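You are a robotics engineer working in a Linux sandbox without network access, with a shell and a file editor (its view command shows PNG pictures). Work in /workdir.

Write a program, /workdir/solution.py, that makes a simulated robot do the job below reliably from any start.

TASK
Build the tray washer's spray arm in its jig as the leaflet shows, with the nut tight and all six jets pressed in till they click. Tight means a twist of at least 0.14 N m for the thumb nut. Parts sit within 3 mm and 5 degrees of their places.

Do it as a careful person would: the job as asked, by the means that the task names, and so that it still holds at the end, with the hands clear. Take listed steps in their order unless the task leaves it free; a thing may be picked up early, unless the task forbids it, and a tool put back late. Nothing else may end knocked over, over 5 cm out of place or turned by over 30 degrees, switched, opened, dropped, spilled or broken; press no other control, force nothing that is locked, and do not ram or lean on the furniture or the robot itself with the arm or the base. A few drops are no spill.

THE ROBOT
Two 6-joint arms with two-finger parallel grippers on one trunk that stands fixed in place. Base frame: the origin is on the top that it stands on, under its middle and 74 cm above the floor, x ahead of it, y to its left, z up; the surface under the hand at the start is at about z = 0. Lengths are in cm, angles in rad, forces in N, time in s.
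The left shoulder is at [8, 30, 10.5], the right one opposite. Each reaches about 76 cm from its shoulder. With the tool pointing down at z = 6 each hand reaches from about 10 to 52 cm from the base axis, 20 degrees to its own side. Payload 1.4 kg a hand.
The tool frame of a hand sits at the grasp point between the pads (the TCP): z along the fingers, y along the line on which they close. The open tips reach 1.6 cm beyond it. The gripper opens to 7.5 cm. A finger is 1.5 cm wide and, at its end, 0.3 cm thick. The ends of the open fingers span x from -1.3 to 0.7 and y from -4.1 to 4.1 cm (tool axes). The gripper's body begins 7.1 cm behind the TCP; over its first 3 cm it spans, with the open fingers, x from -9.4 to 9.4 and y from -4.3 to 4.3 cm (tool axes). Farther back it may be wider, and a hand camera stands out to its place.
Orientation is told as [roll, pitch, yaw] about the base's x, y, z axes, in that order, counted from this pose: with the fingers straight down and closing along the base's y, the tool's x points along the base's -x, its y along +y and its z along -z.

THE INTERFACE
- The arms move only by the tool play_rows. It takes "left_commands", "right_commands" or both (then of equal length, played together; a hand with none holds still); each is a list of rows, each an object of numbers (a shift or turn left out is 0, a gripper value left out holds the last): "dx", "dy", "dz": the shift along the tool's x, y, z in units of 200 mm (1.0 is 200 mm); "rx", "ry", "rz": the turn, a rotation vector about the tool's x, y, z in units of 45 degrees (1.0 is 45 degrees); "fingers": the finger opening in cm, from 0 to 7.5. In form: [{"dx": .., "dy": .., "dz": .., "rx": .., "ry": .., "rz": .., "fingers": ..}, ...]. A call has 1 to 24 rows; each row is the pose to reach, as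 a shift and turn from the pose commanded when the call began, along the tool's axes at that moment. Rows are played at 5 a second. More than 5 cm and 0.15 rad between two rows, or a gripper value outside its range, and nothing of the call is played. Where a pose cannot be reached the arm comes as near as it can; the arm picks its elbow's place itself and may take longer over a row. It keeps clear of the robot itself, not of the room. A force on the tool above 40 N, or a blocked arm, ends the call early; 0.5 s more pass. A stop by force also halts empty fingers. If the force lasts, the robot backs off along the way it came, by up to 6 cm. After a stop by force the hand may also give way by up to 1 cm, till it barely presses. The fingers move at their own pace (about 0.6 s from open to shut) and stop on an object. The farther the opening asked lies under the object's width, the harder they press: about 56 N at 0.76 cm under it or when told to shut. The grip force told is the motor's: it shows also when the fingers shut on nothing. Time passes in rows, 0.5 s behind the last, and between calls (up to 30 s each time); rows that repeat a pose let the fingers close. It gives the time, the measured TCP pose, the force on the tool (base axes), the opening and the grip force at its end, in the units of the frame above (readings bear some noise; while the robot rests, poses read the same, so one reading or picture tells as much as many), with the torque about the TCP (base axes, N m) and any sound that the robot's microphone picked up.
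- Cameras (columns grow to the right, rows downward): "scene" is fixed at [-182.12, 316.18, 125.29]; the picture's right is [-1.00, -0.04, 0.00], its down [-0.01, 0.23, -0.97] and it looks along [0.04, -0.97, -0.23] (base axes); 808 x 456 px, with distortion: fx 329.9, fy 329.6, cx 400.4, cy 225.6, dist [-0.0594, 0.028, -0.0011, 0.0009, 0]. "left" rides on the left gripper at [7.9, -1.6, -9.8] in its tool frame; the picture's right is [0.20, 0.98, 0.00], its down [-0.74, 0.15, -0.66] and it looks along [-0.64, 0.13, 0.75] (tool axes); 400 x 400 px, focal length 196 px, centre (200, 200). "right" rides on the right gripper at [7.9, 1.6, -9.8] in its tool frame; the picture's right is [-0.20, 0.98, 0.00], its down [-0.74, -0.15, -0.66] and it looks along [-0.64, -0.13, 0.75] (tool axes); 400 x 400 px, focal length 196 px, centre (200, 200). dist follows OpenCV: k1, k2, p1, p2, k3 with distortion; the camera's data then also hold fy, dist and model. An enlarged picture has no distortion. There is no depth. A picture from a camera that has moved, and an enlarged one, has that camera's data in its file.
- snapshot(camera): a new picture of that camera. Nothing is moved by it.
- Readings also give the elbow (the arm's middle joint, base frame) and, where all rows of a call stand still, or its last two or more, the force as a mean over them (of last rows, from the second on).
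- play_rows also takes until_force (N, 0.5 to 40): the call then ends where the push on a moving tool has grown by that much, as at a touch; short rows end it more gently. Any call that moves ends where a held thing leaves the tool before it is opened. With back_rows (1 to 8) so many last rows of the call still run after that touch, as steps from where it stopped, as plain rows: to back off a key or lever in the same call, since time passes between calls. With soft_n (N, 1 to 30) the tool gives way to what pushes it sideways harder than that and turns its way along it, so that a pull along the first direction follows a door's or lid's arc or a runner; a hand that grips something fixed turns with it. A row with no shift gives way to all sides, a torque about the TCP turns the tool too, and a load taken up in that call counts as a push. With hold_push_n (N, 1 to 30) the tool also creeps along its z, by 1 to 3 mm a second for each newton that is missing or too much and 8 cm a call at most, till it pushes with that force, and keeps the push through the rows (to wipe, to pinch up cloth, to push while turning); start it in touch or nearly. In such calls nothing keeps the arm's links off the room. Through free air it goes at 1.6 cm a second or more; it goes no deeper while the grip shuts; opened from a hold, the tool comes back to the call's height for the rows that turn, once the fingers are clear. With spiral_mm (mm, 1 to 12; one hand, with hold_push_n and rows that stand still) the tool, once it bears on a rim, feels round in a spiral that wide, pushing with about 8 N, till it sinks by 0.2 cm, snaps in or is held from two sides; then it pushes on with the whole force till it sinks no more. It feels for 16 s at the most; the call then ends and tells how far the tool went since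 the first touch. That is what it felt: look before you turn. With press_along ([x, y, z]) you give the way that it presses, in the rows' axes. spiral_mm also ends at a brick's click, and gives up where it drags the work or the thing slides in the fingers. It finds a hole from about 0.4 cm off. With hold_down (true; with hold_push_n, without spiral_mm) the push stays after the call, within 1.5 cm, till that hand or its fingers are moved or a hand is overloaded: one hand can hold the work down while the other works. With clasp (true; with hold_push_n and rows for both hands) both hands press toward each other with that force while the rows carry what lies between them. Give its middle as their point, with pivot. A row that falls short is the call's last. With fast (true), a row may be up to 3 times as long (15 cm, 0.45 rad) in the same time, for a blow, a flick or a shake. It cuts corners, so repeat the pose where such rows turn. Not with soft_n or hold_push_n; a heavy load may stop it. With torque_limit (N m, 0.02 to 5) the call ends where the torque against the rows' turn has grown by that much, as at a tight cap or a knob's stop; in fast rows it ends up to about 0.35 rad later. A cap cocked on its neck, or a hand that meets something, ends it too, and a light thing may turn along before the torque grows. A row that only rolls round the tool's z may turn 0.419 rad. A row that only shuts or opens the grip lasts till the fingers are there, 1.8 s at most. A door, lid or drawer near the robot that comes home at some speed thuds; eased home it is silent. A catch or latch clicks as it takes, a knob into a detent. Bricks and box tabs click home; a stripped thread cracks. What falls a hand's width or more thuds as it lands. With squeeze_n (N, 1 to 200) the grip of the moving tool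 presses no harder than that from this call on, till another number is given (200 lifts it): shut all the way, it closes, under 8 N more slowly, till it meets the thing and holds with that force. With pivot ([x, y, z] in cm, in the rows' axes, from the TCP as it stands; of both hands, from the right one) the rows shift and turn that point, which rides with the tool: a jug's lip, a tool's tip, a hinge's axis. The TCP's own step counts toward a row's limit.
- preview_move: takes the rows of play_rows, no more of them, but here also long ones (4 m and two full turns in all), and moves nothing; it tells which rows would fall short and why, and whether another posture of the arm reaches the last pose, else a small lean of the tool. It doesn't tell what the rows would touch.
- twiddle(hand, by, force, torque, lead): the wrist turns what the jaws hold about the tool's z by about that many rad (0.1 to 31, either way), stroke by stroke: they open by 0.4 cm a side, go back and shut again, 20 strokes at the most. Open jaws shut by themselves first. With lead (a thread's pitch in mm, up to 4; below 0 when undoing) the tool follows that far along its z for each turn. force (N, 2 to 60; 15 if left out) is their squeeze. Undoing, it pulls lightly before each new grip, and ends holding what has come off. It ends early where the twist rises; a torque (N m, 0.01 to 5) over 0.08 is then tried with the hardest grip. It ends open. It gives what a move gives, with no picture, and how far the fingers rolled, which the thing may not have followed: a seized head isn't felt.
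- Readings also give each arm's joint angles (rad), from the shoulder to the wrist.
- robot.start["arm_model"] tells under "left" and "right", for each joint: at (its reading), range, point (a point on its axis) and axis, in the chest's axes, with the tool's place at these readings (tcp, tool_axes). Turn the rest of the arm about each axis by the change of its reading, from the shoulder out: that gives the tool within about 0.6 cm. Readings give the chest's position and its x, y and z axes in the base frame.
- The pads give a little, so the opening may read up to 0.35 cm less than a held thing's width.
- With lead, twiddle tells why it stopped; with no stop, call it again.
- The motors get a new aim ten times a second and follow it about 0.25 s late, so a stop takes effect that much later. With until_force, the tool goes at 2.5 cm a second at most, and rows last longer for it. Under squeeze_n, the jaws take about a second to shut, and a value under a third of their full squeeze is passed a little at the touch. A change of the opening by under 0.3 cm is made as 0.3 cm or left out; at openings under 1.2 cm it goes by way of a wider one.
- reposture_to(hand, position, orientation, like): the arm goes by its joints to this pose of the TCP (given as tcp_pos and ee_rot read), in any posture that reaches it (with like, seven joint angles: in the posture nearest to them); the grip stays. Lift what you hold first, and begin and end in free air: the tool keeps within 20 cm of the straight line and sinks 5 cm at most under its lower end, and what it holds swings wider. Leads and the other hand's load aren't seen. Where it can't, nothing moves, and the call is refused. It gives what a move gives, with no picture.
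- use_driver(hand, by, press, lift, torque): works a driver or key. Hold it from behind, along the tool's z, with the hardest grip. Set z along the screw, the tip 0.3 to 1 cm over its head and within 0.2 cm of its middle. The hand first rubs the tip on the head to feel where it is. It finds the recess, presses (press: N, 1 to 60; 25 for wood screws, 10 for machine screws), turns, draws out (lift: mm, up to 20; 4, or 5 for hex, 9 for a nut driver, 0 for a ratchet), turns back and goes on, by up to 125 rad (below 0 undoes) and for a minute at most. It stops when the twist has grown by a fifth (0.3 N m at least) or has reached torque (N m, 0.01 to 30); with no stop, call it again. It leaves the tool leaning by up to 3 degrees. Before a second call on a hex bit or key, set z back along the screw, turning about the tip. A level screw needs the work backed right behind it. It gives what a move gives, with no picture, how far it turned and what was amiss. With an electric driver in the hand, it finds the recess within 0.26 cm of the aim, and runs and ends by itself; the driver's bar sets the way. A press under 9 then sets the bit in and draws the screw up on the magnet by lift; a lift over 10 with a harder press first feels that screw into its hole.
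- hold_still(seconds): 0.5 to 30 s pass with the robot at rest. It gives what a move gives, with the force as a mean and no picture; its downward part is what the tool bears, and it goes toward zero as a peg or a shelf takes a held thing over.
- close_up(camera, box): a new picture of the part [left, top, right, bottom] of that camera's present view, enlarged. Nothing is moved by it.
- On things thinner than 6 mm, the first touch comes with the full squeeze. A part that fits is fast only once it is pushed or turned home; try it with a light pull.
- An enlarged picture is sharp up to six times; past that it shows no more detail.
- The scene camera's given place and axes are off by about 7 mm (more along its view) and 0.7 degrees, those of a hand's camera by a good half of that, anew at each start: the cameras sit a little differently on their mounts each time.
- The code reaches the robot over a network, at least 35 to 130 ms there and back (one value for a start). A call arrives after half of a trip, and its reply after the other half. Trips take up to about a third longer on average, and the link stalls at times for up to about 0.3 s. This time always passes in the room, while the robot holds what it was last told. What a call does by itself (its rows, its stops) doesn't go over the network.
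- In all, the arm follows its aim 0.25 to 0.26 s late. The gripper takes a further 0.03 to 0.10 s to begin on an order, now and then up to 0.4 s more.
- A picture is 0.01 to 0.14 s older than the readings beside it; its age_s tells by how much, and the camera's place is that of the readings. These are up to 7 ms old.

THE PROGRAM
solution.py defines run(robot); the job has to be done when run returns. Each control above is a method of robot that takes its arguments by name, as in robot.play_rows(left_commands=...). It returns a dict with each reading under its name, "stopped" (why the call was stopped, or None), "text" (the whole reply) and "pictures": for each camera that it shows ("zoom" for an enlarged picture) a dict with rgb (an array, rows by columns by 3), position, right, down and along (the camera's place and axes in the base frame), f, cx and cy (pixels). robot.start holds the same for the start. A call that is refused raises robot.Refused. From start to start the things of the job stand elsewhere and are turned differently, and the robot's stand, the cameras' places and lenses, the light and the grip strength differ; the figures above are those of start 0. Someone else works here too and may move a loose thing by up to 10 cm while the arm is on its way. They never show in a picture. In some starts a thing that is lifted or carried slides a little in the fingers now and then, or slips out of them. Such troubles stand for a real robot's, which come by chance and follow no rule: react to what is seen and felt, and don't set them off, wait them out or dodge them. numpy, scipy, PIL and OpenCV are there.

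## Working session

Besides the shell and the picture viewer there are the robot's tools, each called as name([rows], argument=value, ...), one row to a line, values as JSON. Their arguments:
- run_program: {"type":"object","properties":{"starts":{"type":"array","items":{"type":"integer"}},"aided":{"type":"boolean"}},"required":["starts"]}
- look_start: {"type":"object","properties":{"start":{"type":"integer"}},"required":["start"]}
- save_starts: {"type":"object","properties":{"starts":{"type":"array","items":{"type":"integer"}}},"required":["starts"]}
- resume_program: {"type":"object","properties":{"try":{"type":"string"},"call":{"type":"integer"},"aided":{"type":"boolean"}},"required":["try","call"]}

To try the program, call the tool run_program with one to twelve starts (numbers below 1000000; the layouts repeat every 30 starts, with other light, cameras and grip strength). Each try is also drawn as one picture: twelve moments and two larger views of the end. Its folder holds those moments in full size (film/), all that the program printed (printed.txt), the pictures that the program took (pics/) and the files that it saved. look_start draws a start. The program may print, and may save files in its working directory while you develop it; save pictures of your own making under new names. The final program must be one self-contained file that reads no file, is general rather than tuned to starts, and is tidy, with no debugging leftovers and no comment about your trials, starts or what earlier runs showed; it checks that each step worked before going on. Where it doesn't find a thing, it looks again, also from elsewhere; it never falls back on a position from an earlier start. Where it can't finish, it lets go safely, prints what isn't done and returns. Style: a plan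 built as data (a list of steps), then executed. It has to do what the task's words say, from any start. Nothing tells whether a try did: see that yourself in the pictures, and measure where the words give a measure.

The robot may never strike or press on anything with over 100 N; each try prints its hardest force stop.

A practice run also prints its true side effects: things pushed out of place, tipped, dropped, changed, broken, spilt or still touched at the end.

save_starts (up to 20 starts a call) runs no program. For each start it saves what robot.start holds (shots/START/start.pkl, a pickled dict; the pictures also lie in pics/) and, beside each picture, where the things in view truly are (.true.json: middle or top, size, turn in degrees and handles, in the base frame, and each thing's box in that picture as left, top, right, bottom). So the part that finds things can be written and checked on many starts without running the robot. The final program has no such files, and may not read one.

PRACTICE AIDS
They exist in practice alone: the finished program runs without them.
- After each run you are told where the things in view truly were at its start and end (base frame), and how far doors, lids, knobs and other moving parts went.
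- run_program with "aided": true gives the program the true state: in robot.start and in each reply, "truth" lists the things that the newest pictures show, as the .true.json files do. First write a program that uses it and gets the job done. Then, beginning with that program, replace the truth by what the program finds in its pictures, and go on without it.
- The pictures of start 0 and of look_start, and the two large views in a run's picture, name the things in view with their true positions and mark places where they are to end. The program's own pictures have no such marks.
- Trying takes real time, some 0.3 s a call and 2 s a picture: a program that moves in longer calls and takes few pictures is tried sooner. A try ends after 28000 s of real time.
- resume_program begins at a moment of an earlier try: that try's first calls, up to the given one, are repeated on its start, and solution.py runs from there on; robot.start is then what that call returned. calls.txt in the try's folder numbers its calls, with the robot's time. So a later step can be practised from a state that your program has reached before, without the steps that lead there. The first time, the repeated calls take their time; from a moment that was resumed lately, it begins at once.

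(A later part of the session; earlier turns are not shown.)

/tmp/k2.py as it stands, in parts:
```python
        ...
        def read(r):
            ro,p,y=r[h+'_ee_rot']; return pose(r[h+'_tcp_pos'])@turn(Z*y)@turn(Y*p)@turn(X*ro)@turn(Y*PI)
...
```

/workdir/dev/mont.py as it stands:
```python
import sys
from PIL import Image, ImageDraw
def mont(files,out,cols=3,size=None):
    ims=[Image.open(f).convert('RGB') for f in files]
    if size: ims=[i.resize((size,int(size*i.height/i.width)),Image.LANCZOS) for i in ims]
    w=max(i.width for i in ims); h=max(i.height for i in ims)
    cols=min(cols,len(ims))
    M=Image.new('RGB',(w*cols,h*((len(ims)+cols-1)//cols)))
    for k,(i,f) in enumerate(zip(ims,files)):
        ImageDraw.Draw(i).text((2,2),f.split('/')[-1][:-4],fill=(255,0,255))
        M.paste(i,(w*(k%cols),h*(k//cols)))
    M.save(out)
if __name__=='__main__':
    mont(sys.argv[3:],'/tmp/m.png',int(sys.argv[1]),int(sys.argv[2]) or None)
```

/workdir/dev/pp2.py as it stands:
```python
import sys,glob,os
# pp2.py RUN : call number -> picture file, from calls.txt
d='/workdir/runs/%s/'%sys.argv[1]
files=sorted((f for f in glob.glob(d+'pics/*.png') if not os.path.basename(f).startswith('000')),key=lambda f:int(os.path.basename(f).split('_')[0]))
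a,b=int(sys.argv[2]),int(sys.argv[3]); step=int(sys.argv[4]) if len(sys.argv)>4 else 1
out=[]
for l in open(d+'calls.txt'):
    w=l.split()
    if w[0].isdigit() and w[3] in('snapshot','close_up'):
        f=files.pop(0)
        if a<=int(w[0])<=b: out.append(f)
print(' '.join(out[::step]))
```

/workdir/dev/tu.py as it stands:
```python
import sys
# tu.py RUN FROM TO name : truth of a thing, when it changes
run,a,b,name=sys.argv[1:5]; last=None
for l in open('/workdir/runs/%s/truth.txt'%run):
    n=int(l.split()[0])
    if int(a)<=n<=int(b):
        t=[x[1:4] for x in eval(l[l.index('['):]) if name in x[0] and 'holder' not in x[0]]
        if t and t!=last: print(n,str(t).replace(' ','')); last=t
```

```bash
cd /workdir && python dev/mont.py 4 380 $(python dev/pp2.py 046_start90 500 665 1 | tr ' ' '\n' | tail -12); awk '$1>=505 && $1<=546' runs/047_start120/log.txt | grep "fit stopper\|grip" | cut -c1-130;  python dev/tu.py 047_start120 515 546 "end stopper" | cut -c1-40 | tr '\n' ' '
```

```text
514    fit stopper q 0.94 ev 509/986 strain 14.9 [ 0.03  0.12  0.25 -2.51  0.39  0.09]
519    fit stopper q 0.84 ev 1082/1222 strain 2.3 [ 0.1  -0.03  0.3   0.13 -0.51 -3.07]
519    fit stopper q 0.84 ev 1081/1370 strain 0.1 [ 0.    0.11 -0.1   0.14 -0.54 -3.07]
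519    fit stopper q 0.84 ev 1081/1309 strain 2.7 [-0.26  0.44 -1.1   0.14 -0.53 -3.07]
522    fit stopper q 0.83 ev 1210/1461 strain 5.5 [ 0.01 -0.11  0.12  0.23 -0.98  0.05]
522    fit stopper q 0.83 ev 1203/1474 strain 0.6 [ 0.01 -0.11  0.11  0.2  -1.11  0.05]
526    fit stopper q 0.83 ev 1197/1440 strain 3.8 [-0.05 -0.05 -0.05  0.37 -0.49  0.03]
526    fit stopper q 0.82 ev 1193/1438 strain 0.3 [-0.05 -0.04 -0.05  0.35 -0.61  0.04]
529    fit stopper q 0.82 ev 1187/1414 strain 5.3 [ 0.01  0.01 -0.04  0.74 -0.38  0.04]
529    fit stopper q 0.82 ev 1186/1428 strain 0.4 [ 0.01  0.01 -0.04  0.84 -0.44  0.03]
530 # grip stopper 2.52 2.56 [ 0.03 -0.07 -0.    0.01 -0.   -0.  ]
533    fit stopper q 0.81 ev 1071/1282 strain 0.8 [ 0.   -0.    0.01  0.73  0.05  0.87]
533    fit stopper q 0.81 ev 1071/1338 strain 0.3 [ 0.   -0.    0.01  0.73  0.05  0.87]
535    fit stopper q 0.74 ev 1021/1292 strain 19.4 [-0.06  0.   -0.01 -0.01  2.31  0.4 ]
535    fit stopper q 0.74 ev 909/1356 strain 3.2 [-0.1   0.14 -0.22  6.8  -0.16 -0.47]
537    fit stopper q 0.73 ev 350/478 strain 11.6 [-0.04  0.1  -0.15  2.06 -0.58  0.03]
537    fit stopper q 0.77 ev 356/504 strain 4.6 [-0.06  0.13 -0.25  4.08 -1.72 -0.22]
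540    fit stopper q 0.78 ev 355/451 strain 4.7 [-0.03  0.06 -0.08  1.39 -0.43  0.06]
540    fit stopper q 0.82 ev 292/476 strain 6.3 [-0.07  0.1  -0.29  1.27 -1.79  0.7 ]
543    fit stopper q 0.78 ev 710/926 strain 5.0 [-0.03  0.04 -0.05  1.91  0.18 -0.38]
543    fit stopper q 0.78 ev 713/926 strain 0.5 [-0.03  0.03 -0.04  2.08  0.28 -0.43]
546    fit stopper q 0.77 ev 731/943 strain 1.6 [-0.03  0.01 -0.05  0.08  0.23 -0.19]
546    fit stopper q 0.77 ev 733/951 strain 0.4 [-0.03  0.01 -0.04  0.13  0.3  -0.22]
515 [[[32.4,-8.2,5.1],-89.0,1]] 518 [[[51.2,44.3,1.0],132.0,0],[[32.4,-8 530 [[[51.2,44.3,1.0],133.0,0],[[32.4,-8 531 [[[51.0,44.2,3.5],133.0,1],[[32.4,-8 532 [[[51.2,44.3,4.4],133.0,0],[[32.4,-8 534 [[[32.4,30.2,5.4],91.0,0],[[32.4,-8. 538 [[[32.6,30.4,5.2],90.0,1],[[32.4,-8. 539 [[[32.6,30.3,5.0],90.0,2],[[32.4,-8. 541 [[[32.6,30.1,5.2],90.0,2],[[32.4,-8. 542 [[[32.7,29.9,5.3],90.0,3],[[32.4,-8. 544 [[[32.6,29.7,5.4],90.0,4],[[32.4,-8. 545 [[[32.5,29.8,5.4],90.0,4],[[32.4,-8. 
```

View /tmp/m.png

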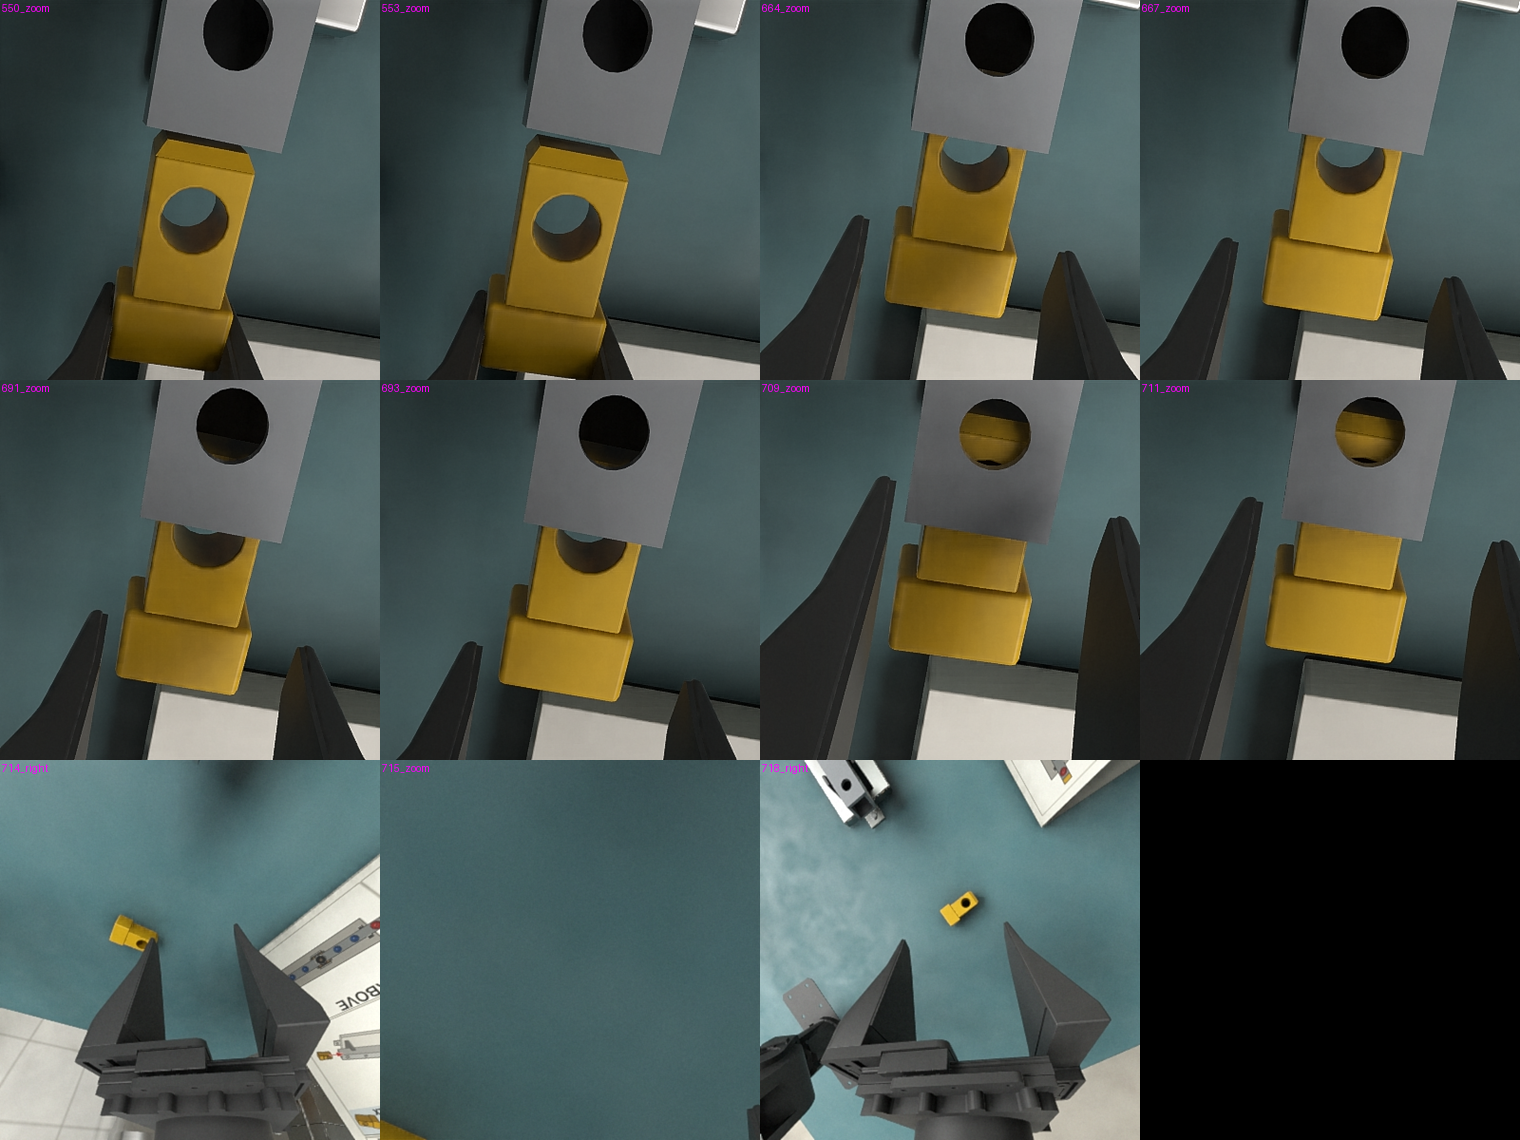

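```bash
cd /workdir && cat > dev/tiltstat.py <<'E'
import glob,ast,sys,re
for d in sorted(sum((glob.glob('/workdir/runs/%s_*'%r) for r in sys.argv[1:]),[])):
    T={}
    for l in open(d+'/truth.txt'):
        n,r=l.split(' ',1); T[int(n)]=r
    step=None; out=[]; L=open(d+'/log.txt').read().split('\n'); q=0
    for i,l in enumerate(L):
        if 'MARK STEP' in l: step=int(l.split()[3])
        if 'fit stopper' in l: q=l.split()[4]
        if 'MARK aimed' in l and step in(7,8):
            n=int(l.split()[0]); k=max(c for c in T if c<=n)
            s=[t for t in ast.literal_eval(T[k]) if 'stopper' in t[0] and t[1][2]>4]
            tube=[t for t in ast.literal_eval(T[k]) if 'tube' in t[0]]
            if tube: s=sorted(s,key=lambda t:-sum((a-b)**2 for a,b in zip(t[1],tube[0][1])))
            P=[]
            for m in L[i+1:]:
                if 'eased' in m or 'MARK' in m: break
                if '#  push' in m: P.append((float(m.split()[3]),float(m.split()[5])))
            f=[a for a,b in P if b>0.6]
            out.append('t%s q%s F%d'%(s[0][3] if s else '?',q,max(f or [0])))
    print(d[-9:].split('start')[-1],' '.join(out),end=' | ')
E
python dev/tiltstat.py 041 042 047; python dev/mont.py 3 480 runs/047_start120/fits/{0529,0533,0535,0537,0543,0546}.jpg; sed -n '/^def stopper_shape/,/^def [a-z_]*(/p' src/b_models.py
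```

```text
100 t1 q0.93 F11 t1 q0.88 F11 | 50 t1 q0.93 F11 t0 q0.68 F12 | 51 t0 q0.84 F11 t0 q0.70 F13 | 52 t0 q0.81 F12 t2 q0.82 F15 | 53 t0 q0.85 F16 t2 q0.70 F13 | 54 t1 q0.94 F10 t1 q0.81 F12 | 55 t1 q0.83 F15 t1 q0.82 F14 | 56 t1 q0.76 F15 t0 q0.90 F13 | 57 t0 q0.91 F10 t1 q0.92 F10 | 58 t1 q0.79 F13 t0 q0.87 F12 | 59 t1 q0.73 F15 t1 q0.89 F15 | 63 t1 q0.94 F16 t1 q0.76 F11 | 74 t1 q0.74 F11 | 75  | 76 t1 q0.75 F12 t2 q0.76 F16 | 77 t180 q0.87 F15 t1 q0.74 F17 | 78 t1 q0.92 F12 t0 q0.86 F11 | 79 t1 q0.77 F19 t1 q0.90 F15 | 80 t1 q0.91 F13 t1 q0.72 F15 | 81  | 82  | 83 t0 q0.76 F13 t1 q0.86 F15 | 84 t1 q0.88 F12 t179 q0.87 F14 | 85 t179 q0.78 F12 t1 q0.75 F11 | 101 t1 q0.92 F11 t0 q0.75 F11 | 102 t1 q0.77 F15 t1 q0.77 F13 | 103 t1 q0.67 F11 t0 q0.92 F12 | 104 t1 q0.78 F16 t1 q0.74 F17 | 105 t1 q0.82 F14 t1 q0.92 F16 | 106 t1 q0.87 F10 t0 q0.76 F13 | 120 t1 q0.92 F11 t4 q0.77 F33 | 123 t1 q0.91 F15 t0 q0.74 F13 | 153 t1 q0.93 F16 t0 q0.77 F13 | 183 t1 q0.92 F11 t0 q0.75 F11 | 90 t1 q0.92 F15 t0 q0.75 F10 | 93 t1 q0.92 F15 t0 q0.73 F13 | def stopper_shape():
    sections = [(0.905, 1.27, -HEAD), (0.905, 1.27, 0), (0.94, 0.955, 0), (0.94, 0.955, PLUG - 0.3),
                (0.79, 0.78, PLUG)]
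    body = stack(*[(-h, h, -w, w, z) for h, w, z in sections])
    return Shape([carry(LYING, body)], [(circle(0.66, x=1.88, z=0.94), Z)])


def tube_shape(upright=True):
```

View /tmp/m.png

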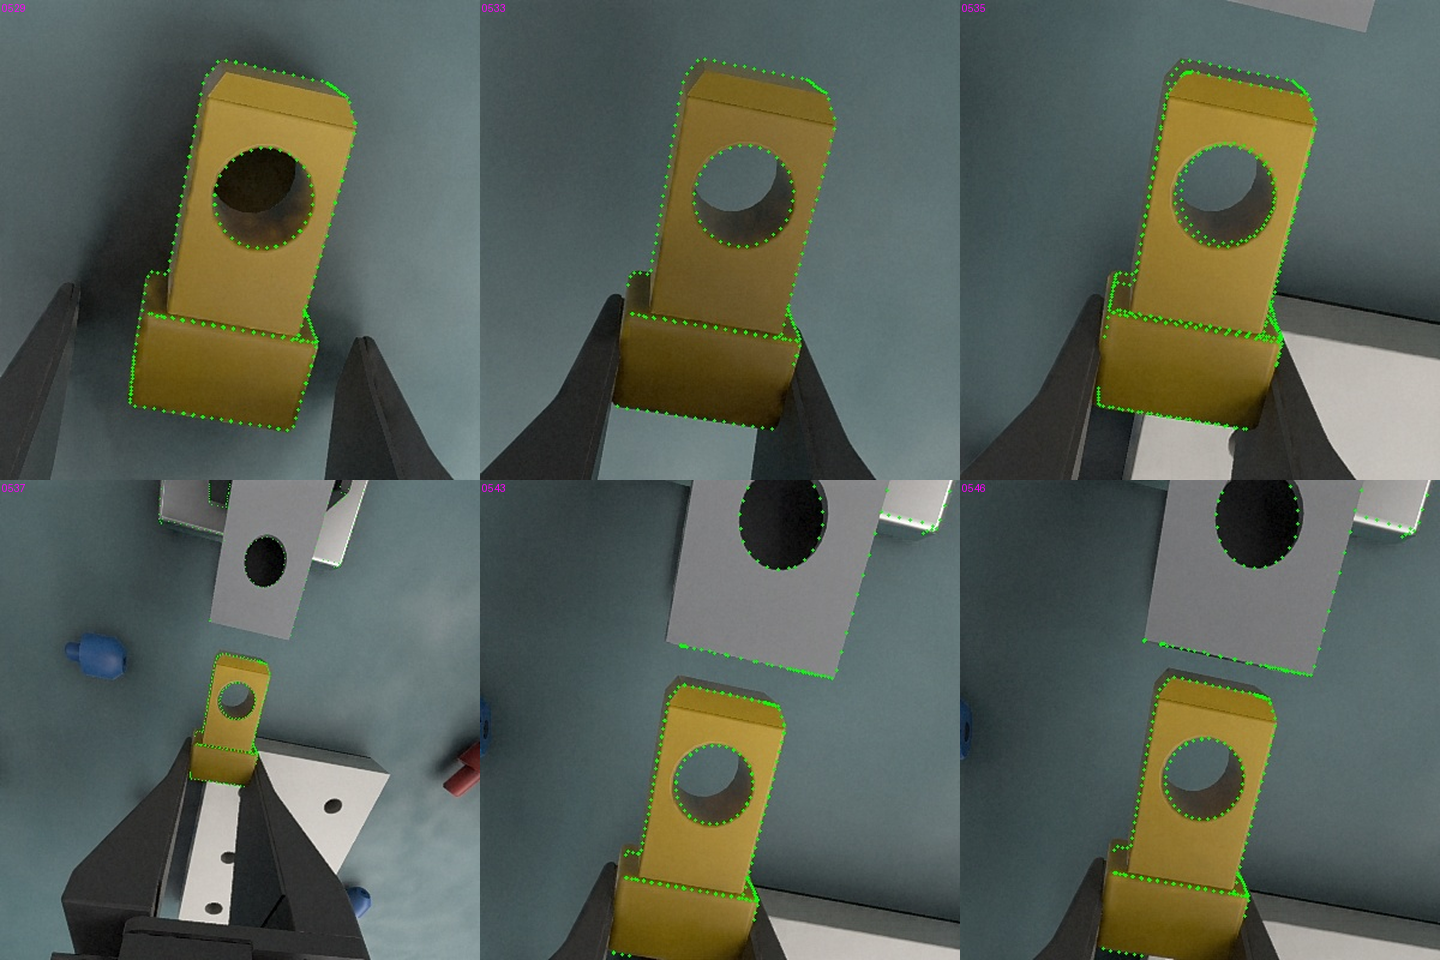

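```bash
cd /workdir && ls && wc -l src/* && cat src/h_handling.py
```

```text
dev
pics
runs
shots
solution.py
src
src_v1
src_v2
src_v3
src_v4
src_v5
src_v7
src_v8
src_v9
start0
   191 src/a_geometry.py
   150 src/b_models.py
   266 src/c_estimation.py
   259 src/d_pictures.py
   523 src/e_finding.py
   412 src/f_planning.py
   184 src/g_moving.py
   358 src/h_handling.py
   201 src/i_job.py
  2544 total


# ------------------------------------------------------------------------------------------------
# Handling the parts
# ------------------------------------------------------------------------------------------------

FULL_GRIP = 200                     # lifts the limit on the squeeze
EMPTY = 0.5                         # an opening at which the fingers hold nothing
# The push that tells a hole from its rim, and the hardest push of each try at a firm fit.  The red
# jets' holes lie beyond the jig's rests, where a hard push would tip the tube.
PROBE = {"stopper": 18, "blue jet": 23, "red jet": 12}
PUSHES = {"stopper": (33, 36, 38), "blue jet": (33, 36, 38), "red jet": (23, 26, 30)}
HOPS = np.vstack([np.zeros(3), circle(0.22, corners=6), circle(0.42, corners=9)])
FLEX = 0.04                         # how far the readings run ahead of the pads, per newton
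TWIST = 0.33                        # the nut's 0.14 N m, the wrist's friction, and a reserve


class Hands(Body):
    """What the robot can do with a single part."""

    def look(self, arm, thing, least=0.5):
        """Measures a thing in an enlarged picture; tells whether it is where it was expected."""
        picture = self.snap(arm) if thing.kind == "tube" else self.zoom(arm, thing.corners)
        return self.scene.measure(picture, thing, least,
                                  lambda: thing.stir(SLID if thing.hand else NUDGED))

    def inspect(self, thing):
        """Takes a close look at how a loose thing lies; if it may have toppled, from two sides."""
        scene, kind, pictures = self.scene, thing.kind, []
        for _ in range(2):
            arm, tool = self.planner.viewpoint(thing, [picture.camera[:3, 3] for picture in pictures])
            if arm is None:
                scene.things.remove(thing)
                raise Trouble(f"no hand can look at the {thing.kind}")
            self.travel(arm, tool, 6.0)
            whole = self.snap(arm)
            scene.review([whole], but=thing)
            if thing.kind == "tube":
                pictures.insert(0, whole)
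                quality = scene.identify_tube(pictures, thing)
            else:
                pictures.insert(0, self.zoom(arm, thing.corners, 1.8))
                quality = scene.identify(pictures, thing)
            if quality < 0.4 or quality > 0.8 and thing.rest == 0 and thing.kind not in scene.fallen:
                break
        if quality <= 0.5:
            thing.kind = kind
            scene.things.remove(thing)
            scene.blame_neighbour(thing, 1.5)
            raise Trouble(f"the {kind} is not where it seemed to be")
        thing.inspected = True

    def pick(self, arm, thing, grasp):
        """Takes a thing from where it lies and lifts it."""
        def over(height):
            return shift(z=height) @ thing.pose @ grasp.tool

        thing.inspected = False
        thing.tried.append((arm, grasp.tool))
        self.travel(arm, over(LIFT), self.planner.opening(arm, thing, grasp))
        arm.way_out = arm.joints
        if not self.look(arm, thing):
            raise Trouble(f"the {thing.kind} does not lie as expected")
        self.glide(arm, over(LIFT), 0.3)
        for height, within in ((1.6, 0.15), (0, 0.08)):
            if self.glide(arm, over(height), within, rounds=4, until_force=20):
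                raise Trouble("the fingers have met something")
            self.look(arm, thing)
        self.glide(arm, over(0), 0.1, rounds=2)
        say("# at grasp", six(inv(over(0)) @ arm.pose))
        if norm((over(0) - arm.pose)[:3, 3]) > 0.6:
            raise Trouble(f"the hand does not get to the {thing.kind}")
        self.grip(arm, thing, grasp)
        taken = arm.pose
        self.withdraw(arm, LIFT * Z)
        if arm.gap < EMPTY or grasp.square and not self.has_hold(arm, thing):
            self.set_down(arm, thing, taken, taken @ inv(grasp.tool))
            raise Trouble(f"the {thing.kind} has slipped in the fingers")

    def grip(self, arm, thing, grasp):
        """Shuts the fingers, which centres the thing between them."""
        self.set_fingers(arm, 0)
        if arm.gap < EMPTY:
            raise Trouble(f"the fingers have missed the {thing.kind}")
        width = arm.gap + 0.12
        thing.pass_to(arm)
        say("# grip", thing.kind, arm.gap, grasp.width, six(thing.value @ grasp.tool))
        thing.grasp = grasp._replace(width=width, square=grasp.square and abs(width - grasp.width) < 0.35)
        if thing.grasp.square:
            thing.stir((0.04, 0.6, 0.04, 0.08, 0.03, 0.4))
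            self.scene.belief.absorb(
                lambda: six(thing.value @ grasp.tool)[1::2] / (0.03, 0.015, 0.015), [thing])

    def has_hold(self, arm, thing):
        """Finds out how a thing sits in the fingers; tells whether it is still square in them."""
        thing.stir(0.06 * SLID)
        if not (thing.grasp.square and abs(arm.gap + 0.12 - thing.grasp.width) < 0.35
                and self.look(arm, thing)):
            thing.grasp = thing.grasp._replace(square=False)
        return thing.grasp.square

    def withdraw(self, arm, way):
        self.glide(arm, pose(way) @ arm.pose, 0.5, rounds=2)
        arm.way_out = None

    def let_go(self, arm, thing):
        """Opens the fingers a little."""
        self.ease(arm)
        thing.pass_to(None)
        self.set_fingers(arm, max(thing.grasp.width, arm.gap) + 0.8)

    def touch(self, arm, tool, direction, end, steered):
        """Moves in short steps along a line of poses, tool(way left), till the way left is down to
        an end or the tool bears on something.  Beyond steered it lets itself be led aside.  Gives
        the way left."""
        def left():
            return (tool(0) - arm.pose)[:3, 3] @ direction

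        friction, lag = 1.0, 0.0
        while left() > end + 0.03 and lag < 1.7:
            before = left()
            step = min(before - end + 0.08, 0.3 if before > steered - 0.6 else 0.6)
            target = tool(before - step)
            if before < steered:
                target[:3, 3] = arm.pose[:3, 3] + step * direction
            stopped = self.step_to(arm, target)
            moved, push = before - left(), -arm.force @ direction
            lag = max(lag + step - moved, 0)
            say("#  touch left %.2f lag %.2f" % (left(), lag), six(inv(tool(left())) @ arm.pose),
                arm.force)
            if stopped or (moved < step / 2 and push > friction + 4):
                break
            if moved > step / 2:
                friction = np.clip(push, 1, 4)
        return left()

    def push(self, arm, tool, direction, hardest):
        """Pushes on along a line of poses, harder and harder, till the part snaps in or has slid
        to its end.  Gives the way left."""
        def left():
            return (tool(0) - arm.pose)[:3, 3] @ direction

        force, sliding = max(-arm.force @ direction, 5), np.inf
        snaps = self.load(arm).kind in JETS
        while force < hardest + 1 and "snap" not in self.heard:
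            before = left()
            if before < -0.4 - FLEX * force or (before < 0 and force > sliding + 7 and not snaps):
                break
            posture = arm.joints_for(tool(before - 0.15))
            stopped = self.bear(arm, posture + arm.chain.lead(posture, force * direction))
            say("#  push %.0f left %.2f" % (force, left()), six(inv(tool(left())) @ arm.pose),
                arm.force, self.heard)
            if stopped:
                break
            if before - left() > 0.25:
                sliding = force
            else:
                force += 2
        self.ease(arm)
        say("# eased %.2f" % left(), arm.force)
        return -np.inf if "snap" in self.heard else left()

    def lay_down(self, arm, thing, spot):
        """Carries a held thing to a spot on the table and lays it down."""
        tool = spot @ thing.grasp.laid
        self.travel(arm, shift(z=LIFT) @ tool)
        self.set_down(arm, thing, tool, tool @ inv(thing.grasp.tool))
        thing.inspected = (thing.kind not in self.scene.fallen and off_rest(thing.kind, thing.pose) < 0.1
                           and self.look(arm, thing, 0.7))
        thing.in_the_way, thing.tried = False, []

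    def set_down(self, arm, thing, tool, place):
        """Lowers the tool toward a pose till the held thing bears, lets go, draws out a finger that
        lies under it, and rises again."""
        def over(height):
            return shift(z=height) @ tool

        arm.way_out = arm.joints
        if arm.gap < EMPTY:
            raise Trouble(f"the {thing.kind} has slipped out of the fingers")
        if thing.grasp.square:
            sag = -carry(tool @ thing.value, thing.shape.corners)[:, 2].min()
            self.glide(arm, over(0.7 + max(sag, 0)), 0.2, rounds=2)
        self.touch(arm, over, -Z, -0.4, 0.3)
        self.let_go(arm, thing)
        thing.put(place, (0.4, 0.4, 0.03, 0.01, 0.01, 0.1))
        if abs(tool[2, 1]) > 0.5:
            self.glide(arm, arm.pose @ shift(z=-2.5), 0.5, rounds=2)
        self.withdraw(arm, LIFT * Z)

    def sight(self, arm, thing, seat, reach=2.2, slack=None):
        """Measures a part and its seat in one picture; tells whether both were there."""
        reach = max(reach, 0.7 * thing.shape.radius)
        spots = [seat.pose(0, before)[:3, 3] + seat.base.pose[:3, :3] @ side
                 for before in (0, seat.mouth) for side in (reach * X, -reach * X, 2.2 * Y, -2.2 * Y)]
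        picture = self.zoom(arm, np.vstack(spots + [thing.pose[:3, 3]]), 0.3)
        others = self.scene.every("jig") + seat.things + self.scene.fitted("nut", "stopper", *JETS)
        found = [self.scene.measure(picture, other, slack=slack if other is seat.base else None)
                 for other in dict.fromkeys(others) if other is not thing]
        slack = functools.partial(thing.stir, SLID) if thing.hand else None
        return self.scene.measure(picture, thing, slack=slack) and any(found)

    def approach(self, arm, thing, seat, tool):
        """Carries a held part to its seat; a jet stops first where it does not hide its hole."""
        stops = [tool(seat.clear + 1.3)]
        if thing.kind in JETS:
            back = unit((stops[0] @ arm.mount.value)[:3, 1] * (1, 1, 0))
            aside = np.array([pose(way * back + 1.3 * Z) @ stops[0] for way in (3.0, 2.0)])
            stops = [*aside[np.isfinite(self.planner.rate(arm, aside, arm.gap, Z, [thing]))], *stops]
        self.travel(arm, stops[0])
        arm.way_out = arm.joints
        if not self.has_hold(arm, thing):
            raise Trouble(f"the {thing.kind} has slipped in the fingers")
        self.scene.settle()
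        self.scene.review([self.snap(arm)])
        if len(stops) > 1:
            self.sight(arm, thing, seat, 4.0, arm.stray)
            self.glide(arm, tool(seat.clear + 1.3), 0.2, rounds=2)
            arm.way_out = arm.joints

    def line_up(self, arm, thing, seat, tool):
        """Brings a held part in line with its seat, just short of it."""
        for before in (0.9, 0.6, 0.4, 0.3, 0.3, 0.3):
            thing.stir(0.06 * SLID)
            wide = before > 0.5 or seat.mouth < seat.clear
            if not self.sight(arm, thing, seat, 6.2 if wide else 2.2) and before < 0.5:
                raise Trouble(f"the {thing.kind} and its seat do not show")
            miss = norm(np.cross((tool(0) - arm.pose)[:3, 3], seat.direction))
            say("# miss", miss)
            if before < 0.35 and miss < 0.07:
                break
            self.glide(arm, tool(seat.clear + before), 0.05, rounds=2)
        mark("aimed")

    def enter(self, arm, thing, seat, tool):
        """Starts a part into its seat; where it meets the rim, it tries a little to each side.
        Gives the line of poses that has led in, and the way left."""
        def line(before):
            return pose(aside) @ tool(before)

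        direction = seat.direction
        entered = min(seat.stop + max((seat.mouth - seat.stop) / 5, 0.25), seat.mouth - 0.3)
        self.heard, left = "", seat.clear
        for aside in carry(swing(Z, direction), HOPS if thing.setbacks else HOPS[:7]):
            if aside.any():
                say("# hop", aside)
                self.glide(arm, line(left + 0.45), 0.05, rounds=3)
            left = self.touch(arm, line, direction, seat.stop - 0.4, seat.mouth - 0.1)
            if seat.firm:
                tries = min(thing.setbacks, 2)
                pushed = self.push(arm, line, direction, PUSHES[thing.kind][tries] if left < entered
                                   else PROBE[thing.kind] * (1 + 0.25 * tries))
                if pushed < left - 0.25:
                    return line, pushed
                if pushed < seat.mouth - 0.75:
                    raise Trouble(f"the {thing.kind} is wedged in its seat")
            elif left < entered:
                return line, left
            self.ease(arm)
        raise Trouble(f"the {thing.kind} does not go in")

    def hangs_back(self, arm, thing, seat):
        """Whether a picture shows that a part has given way in the fingers instead of going in."""
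        thing.stir(SLID)
        return self.sight(arm, thing, seat) and seat.way_left(thing) > seat.mouth - 0.15

    def insert(self, arm, thing, seat, angle):
        """Brings a held part home into its seat, lets it go and checks how it sits."""
        def tool(before):
            return seat.pose(angle, before) @ inv(thing.value)

        thing.angle = angle
        self.approach(arm, thing, seat, tool)
        self.line_up(arm, thing, seat, tool)
        line, left = self.enter(arm, thing, seat, tool)
        pushes = PUSHES.get(thing.kind, (0,))
        for hardest in pushes:
            if (seat.firm and (left > 0 or thing.kind in JETS)
                    and self.push(arm, line, seat.direction, hardest) > seat.mouth - 1.2
                    and self.hangs_back(arm, thing, seat)):
                raise Trouble(f"the {thing.kind} is stuck before its seat")
            self.let_go(arm, thing)
            self.withdraw(arm, 2.5 * Z)
            left = self.check_seat(arm, thing, seat, 0 if seat.firm else seat.stop)
            home = "snap" in self.heard if thing.kind in JETS else left < seat.limit
            if home or left > seat.mouth or hardest == pushes[-1]:
                break
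            arm.way_out = arm.joints
            self.glide(arm, thing.pose @ thing.grasp.tool, 0.1, until_force=20)
            self.grip(arm, thing, thing.grasp)
        if not home and not (seat.firm and left < seat.mouth - 0.25):
            thing.stir(ROUGHLY)
            raise Trouble(f"the {thing.kind} does not sit as it should")
        if not home:
            self.unsure.append(thing.kind)
        thing.seat = seat

    def check_seat(self, arm, thing, seat, guess):
        """Measures how far before its end a part is in its seat; inf if it does not show there."""
        self.scene.settle()
        thing.shape = FITTED.get(thing.kind, thing.shape)
        for retry in (False, True):
            if retry:
                self.glide(arm, shift(z=1.5) @ arm.pose, 0.5, rounds=1)
            self.scene.belief.recast(thing, lambda: seat.pose(thing.angle, guess), seat.things)
            thing.loosen(np.r_[np.where(seat.way, 0.2 + retry, 0.05), 0.01, 0.01,
                               0.03 / thing.shape.radius])
            if self.sight(arm, thing, seat) and seat.way_left(thing) > -1.0:
                say("# seated", six(inv(seat.pose(thing.angle)) @ thing.pose))
                return seat.way_left(thing)
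        return np.inf

    def screw(self, nut):
        """Turns the nut down its thread, stroke by stroke, till it is tight."""
        seat, hold = nut.seat, grasps("nut")[0].tool
        arm, turns = self.planner.stroke(nut, hold)
        left = seat.way_left(nut)
        if len(turns) < 6:
            raise Trouble("no hand can turn the nut")

        def tool(angle, above=0.0):
            return seat.pose(angle, max(left, 0) + above) @ hold

        def sweep(angles, **options):
            return self.play(arm, arm.joints_for(np.array([tool(a) for a in angles])), **options)

        self.travel(arm, tool(turns[0], 2.5), 4.4)
        arm.way_out = arm.joints
        for _ in range(int(70 / (turns[0] - turns[-1]))):
            left = self.check_seat(arm, nut, seat, left)
            if left > 1.2:
                raise Trouble("the nut is not on its thread")
            self.glide(arm, tool(turns[0]), 0.1, rounds=3)
            self.set_fingers(arm, 0, squeeze_n=36)
            if left > 0.35:
                self.step_to(arm, shift(z=-0.45) @ arm.pose)
            stopped = sweep(turns[1:], torque_limit=0.2)
            angle = turns[np.argmin([norm(tool(a) - arm.pose) for a in turns])]
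            say("# stroke", left, stopped, angle - turns[0], arm.torque, arm.force)
            tight = bool(stopped) and self.twist(arm, seat, angle - turns[-1])
            self.set_fingers(arm, 4.4, squeeze_n=FULL_GRIP)
            if tight:
                self.withdraw(arm, 2.5 * Z)
                return min(left, self.check_seat(arm, nut, seat, 0)) < 0.3
            sweep(turns[turns >= angle][::-1])
            self.glide(arm, tool(turns[0]), 0.15, rounds=2)
        raise Trouble("the nut does not get tight")

    def twist(self, arm, seat, most):
        """Turns the nut on in small steps; tells whether it takes the twist for tight."""
        self.set_fingers(arm, 0, squeeze_n=FULL_GRIP)
        axis = seat.pose(0)
        for _ in range(min(int(most / 0.04) + 3, 16)):
            say("#  twist", arm.torque)
            if arm.torque[2] > TWIST:
                return True
            self.step_to(arm, axis @ turn(-Z * 0.04) @ inv(axis) @ arm.pose)
        return False
```

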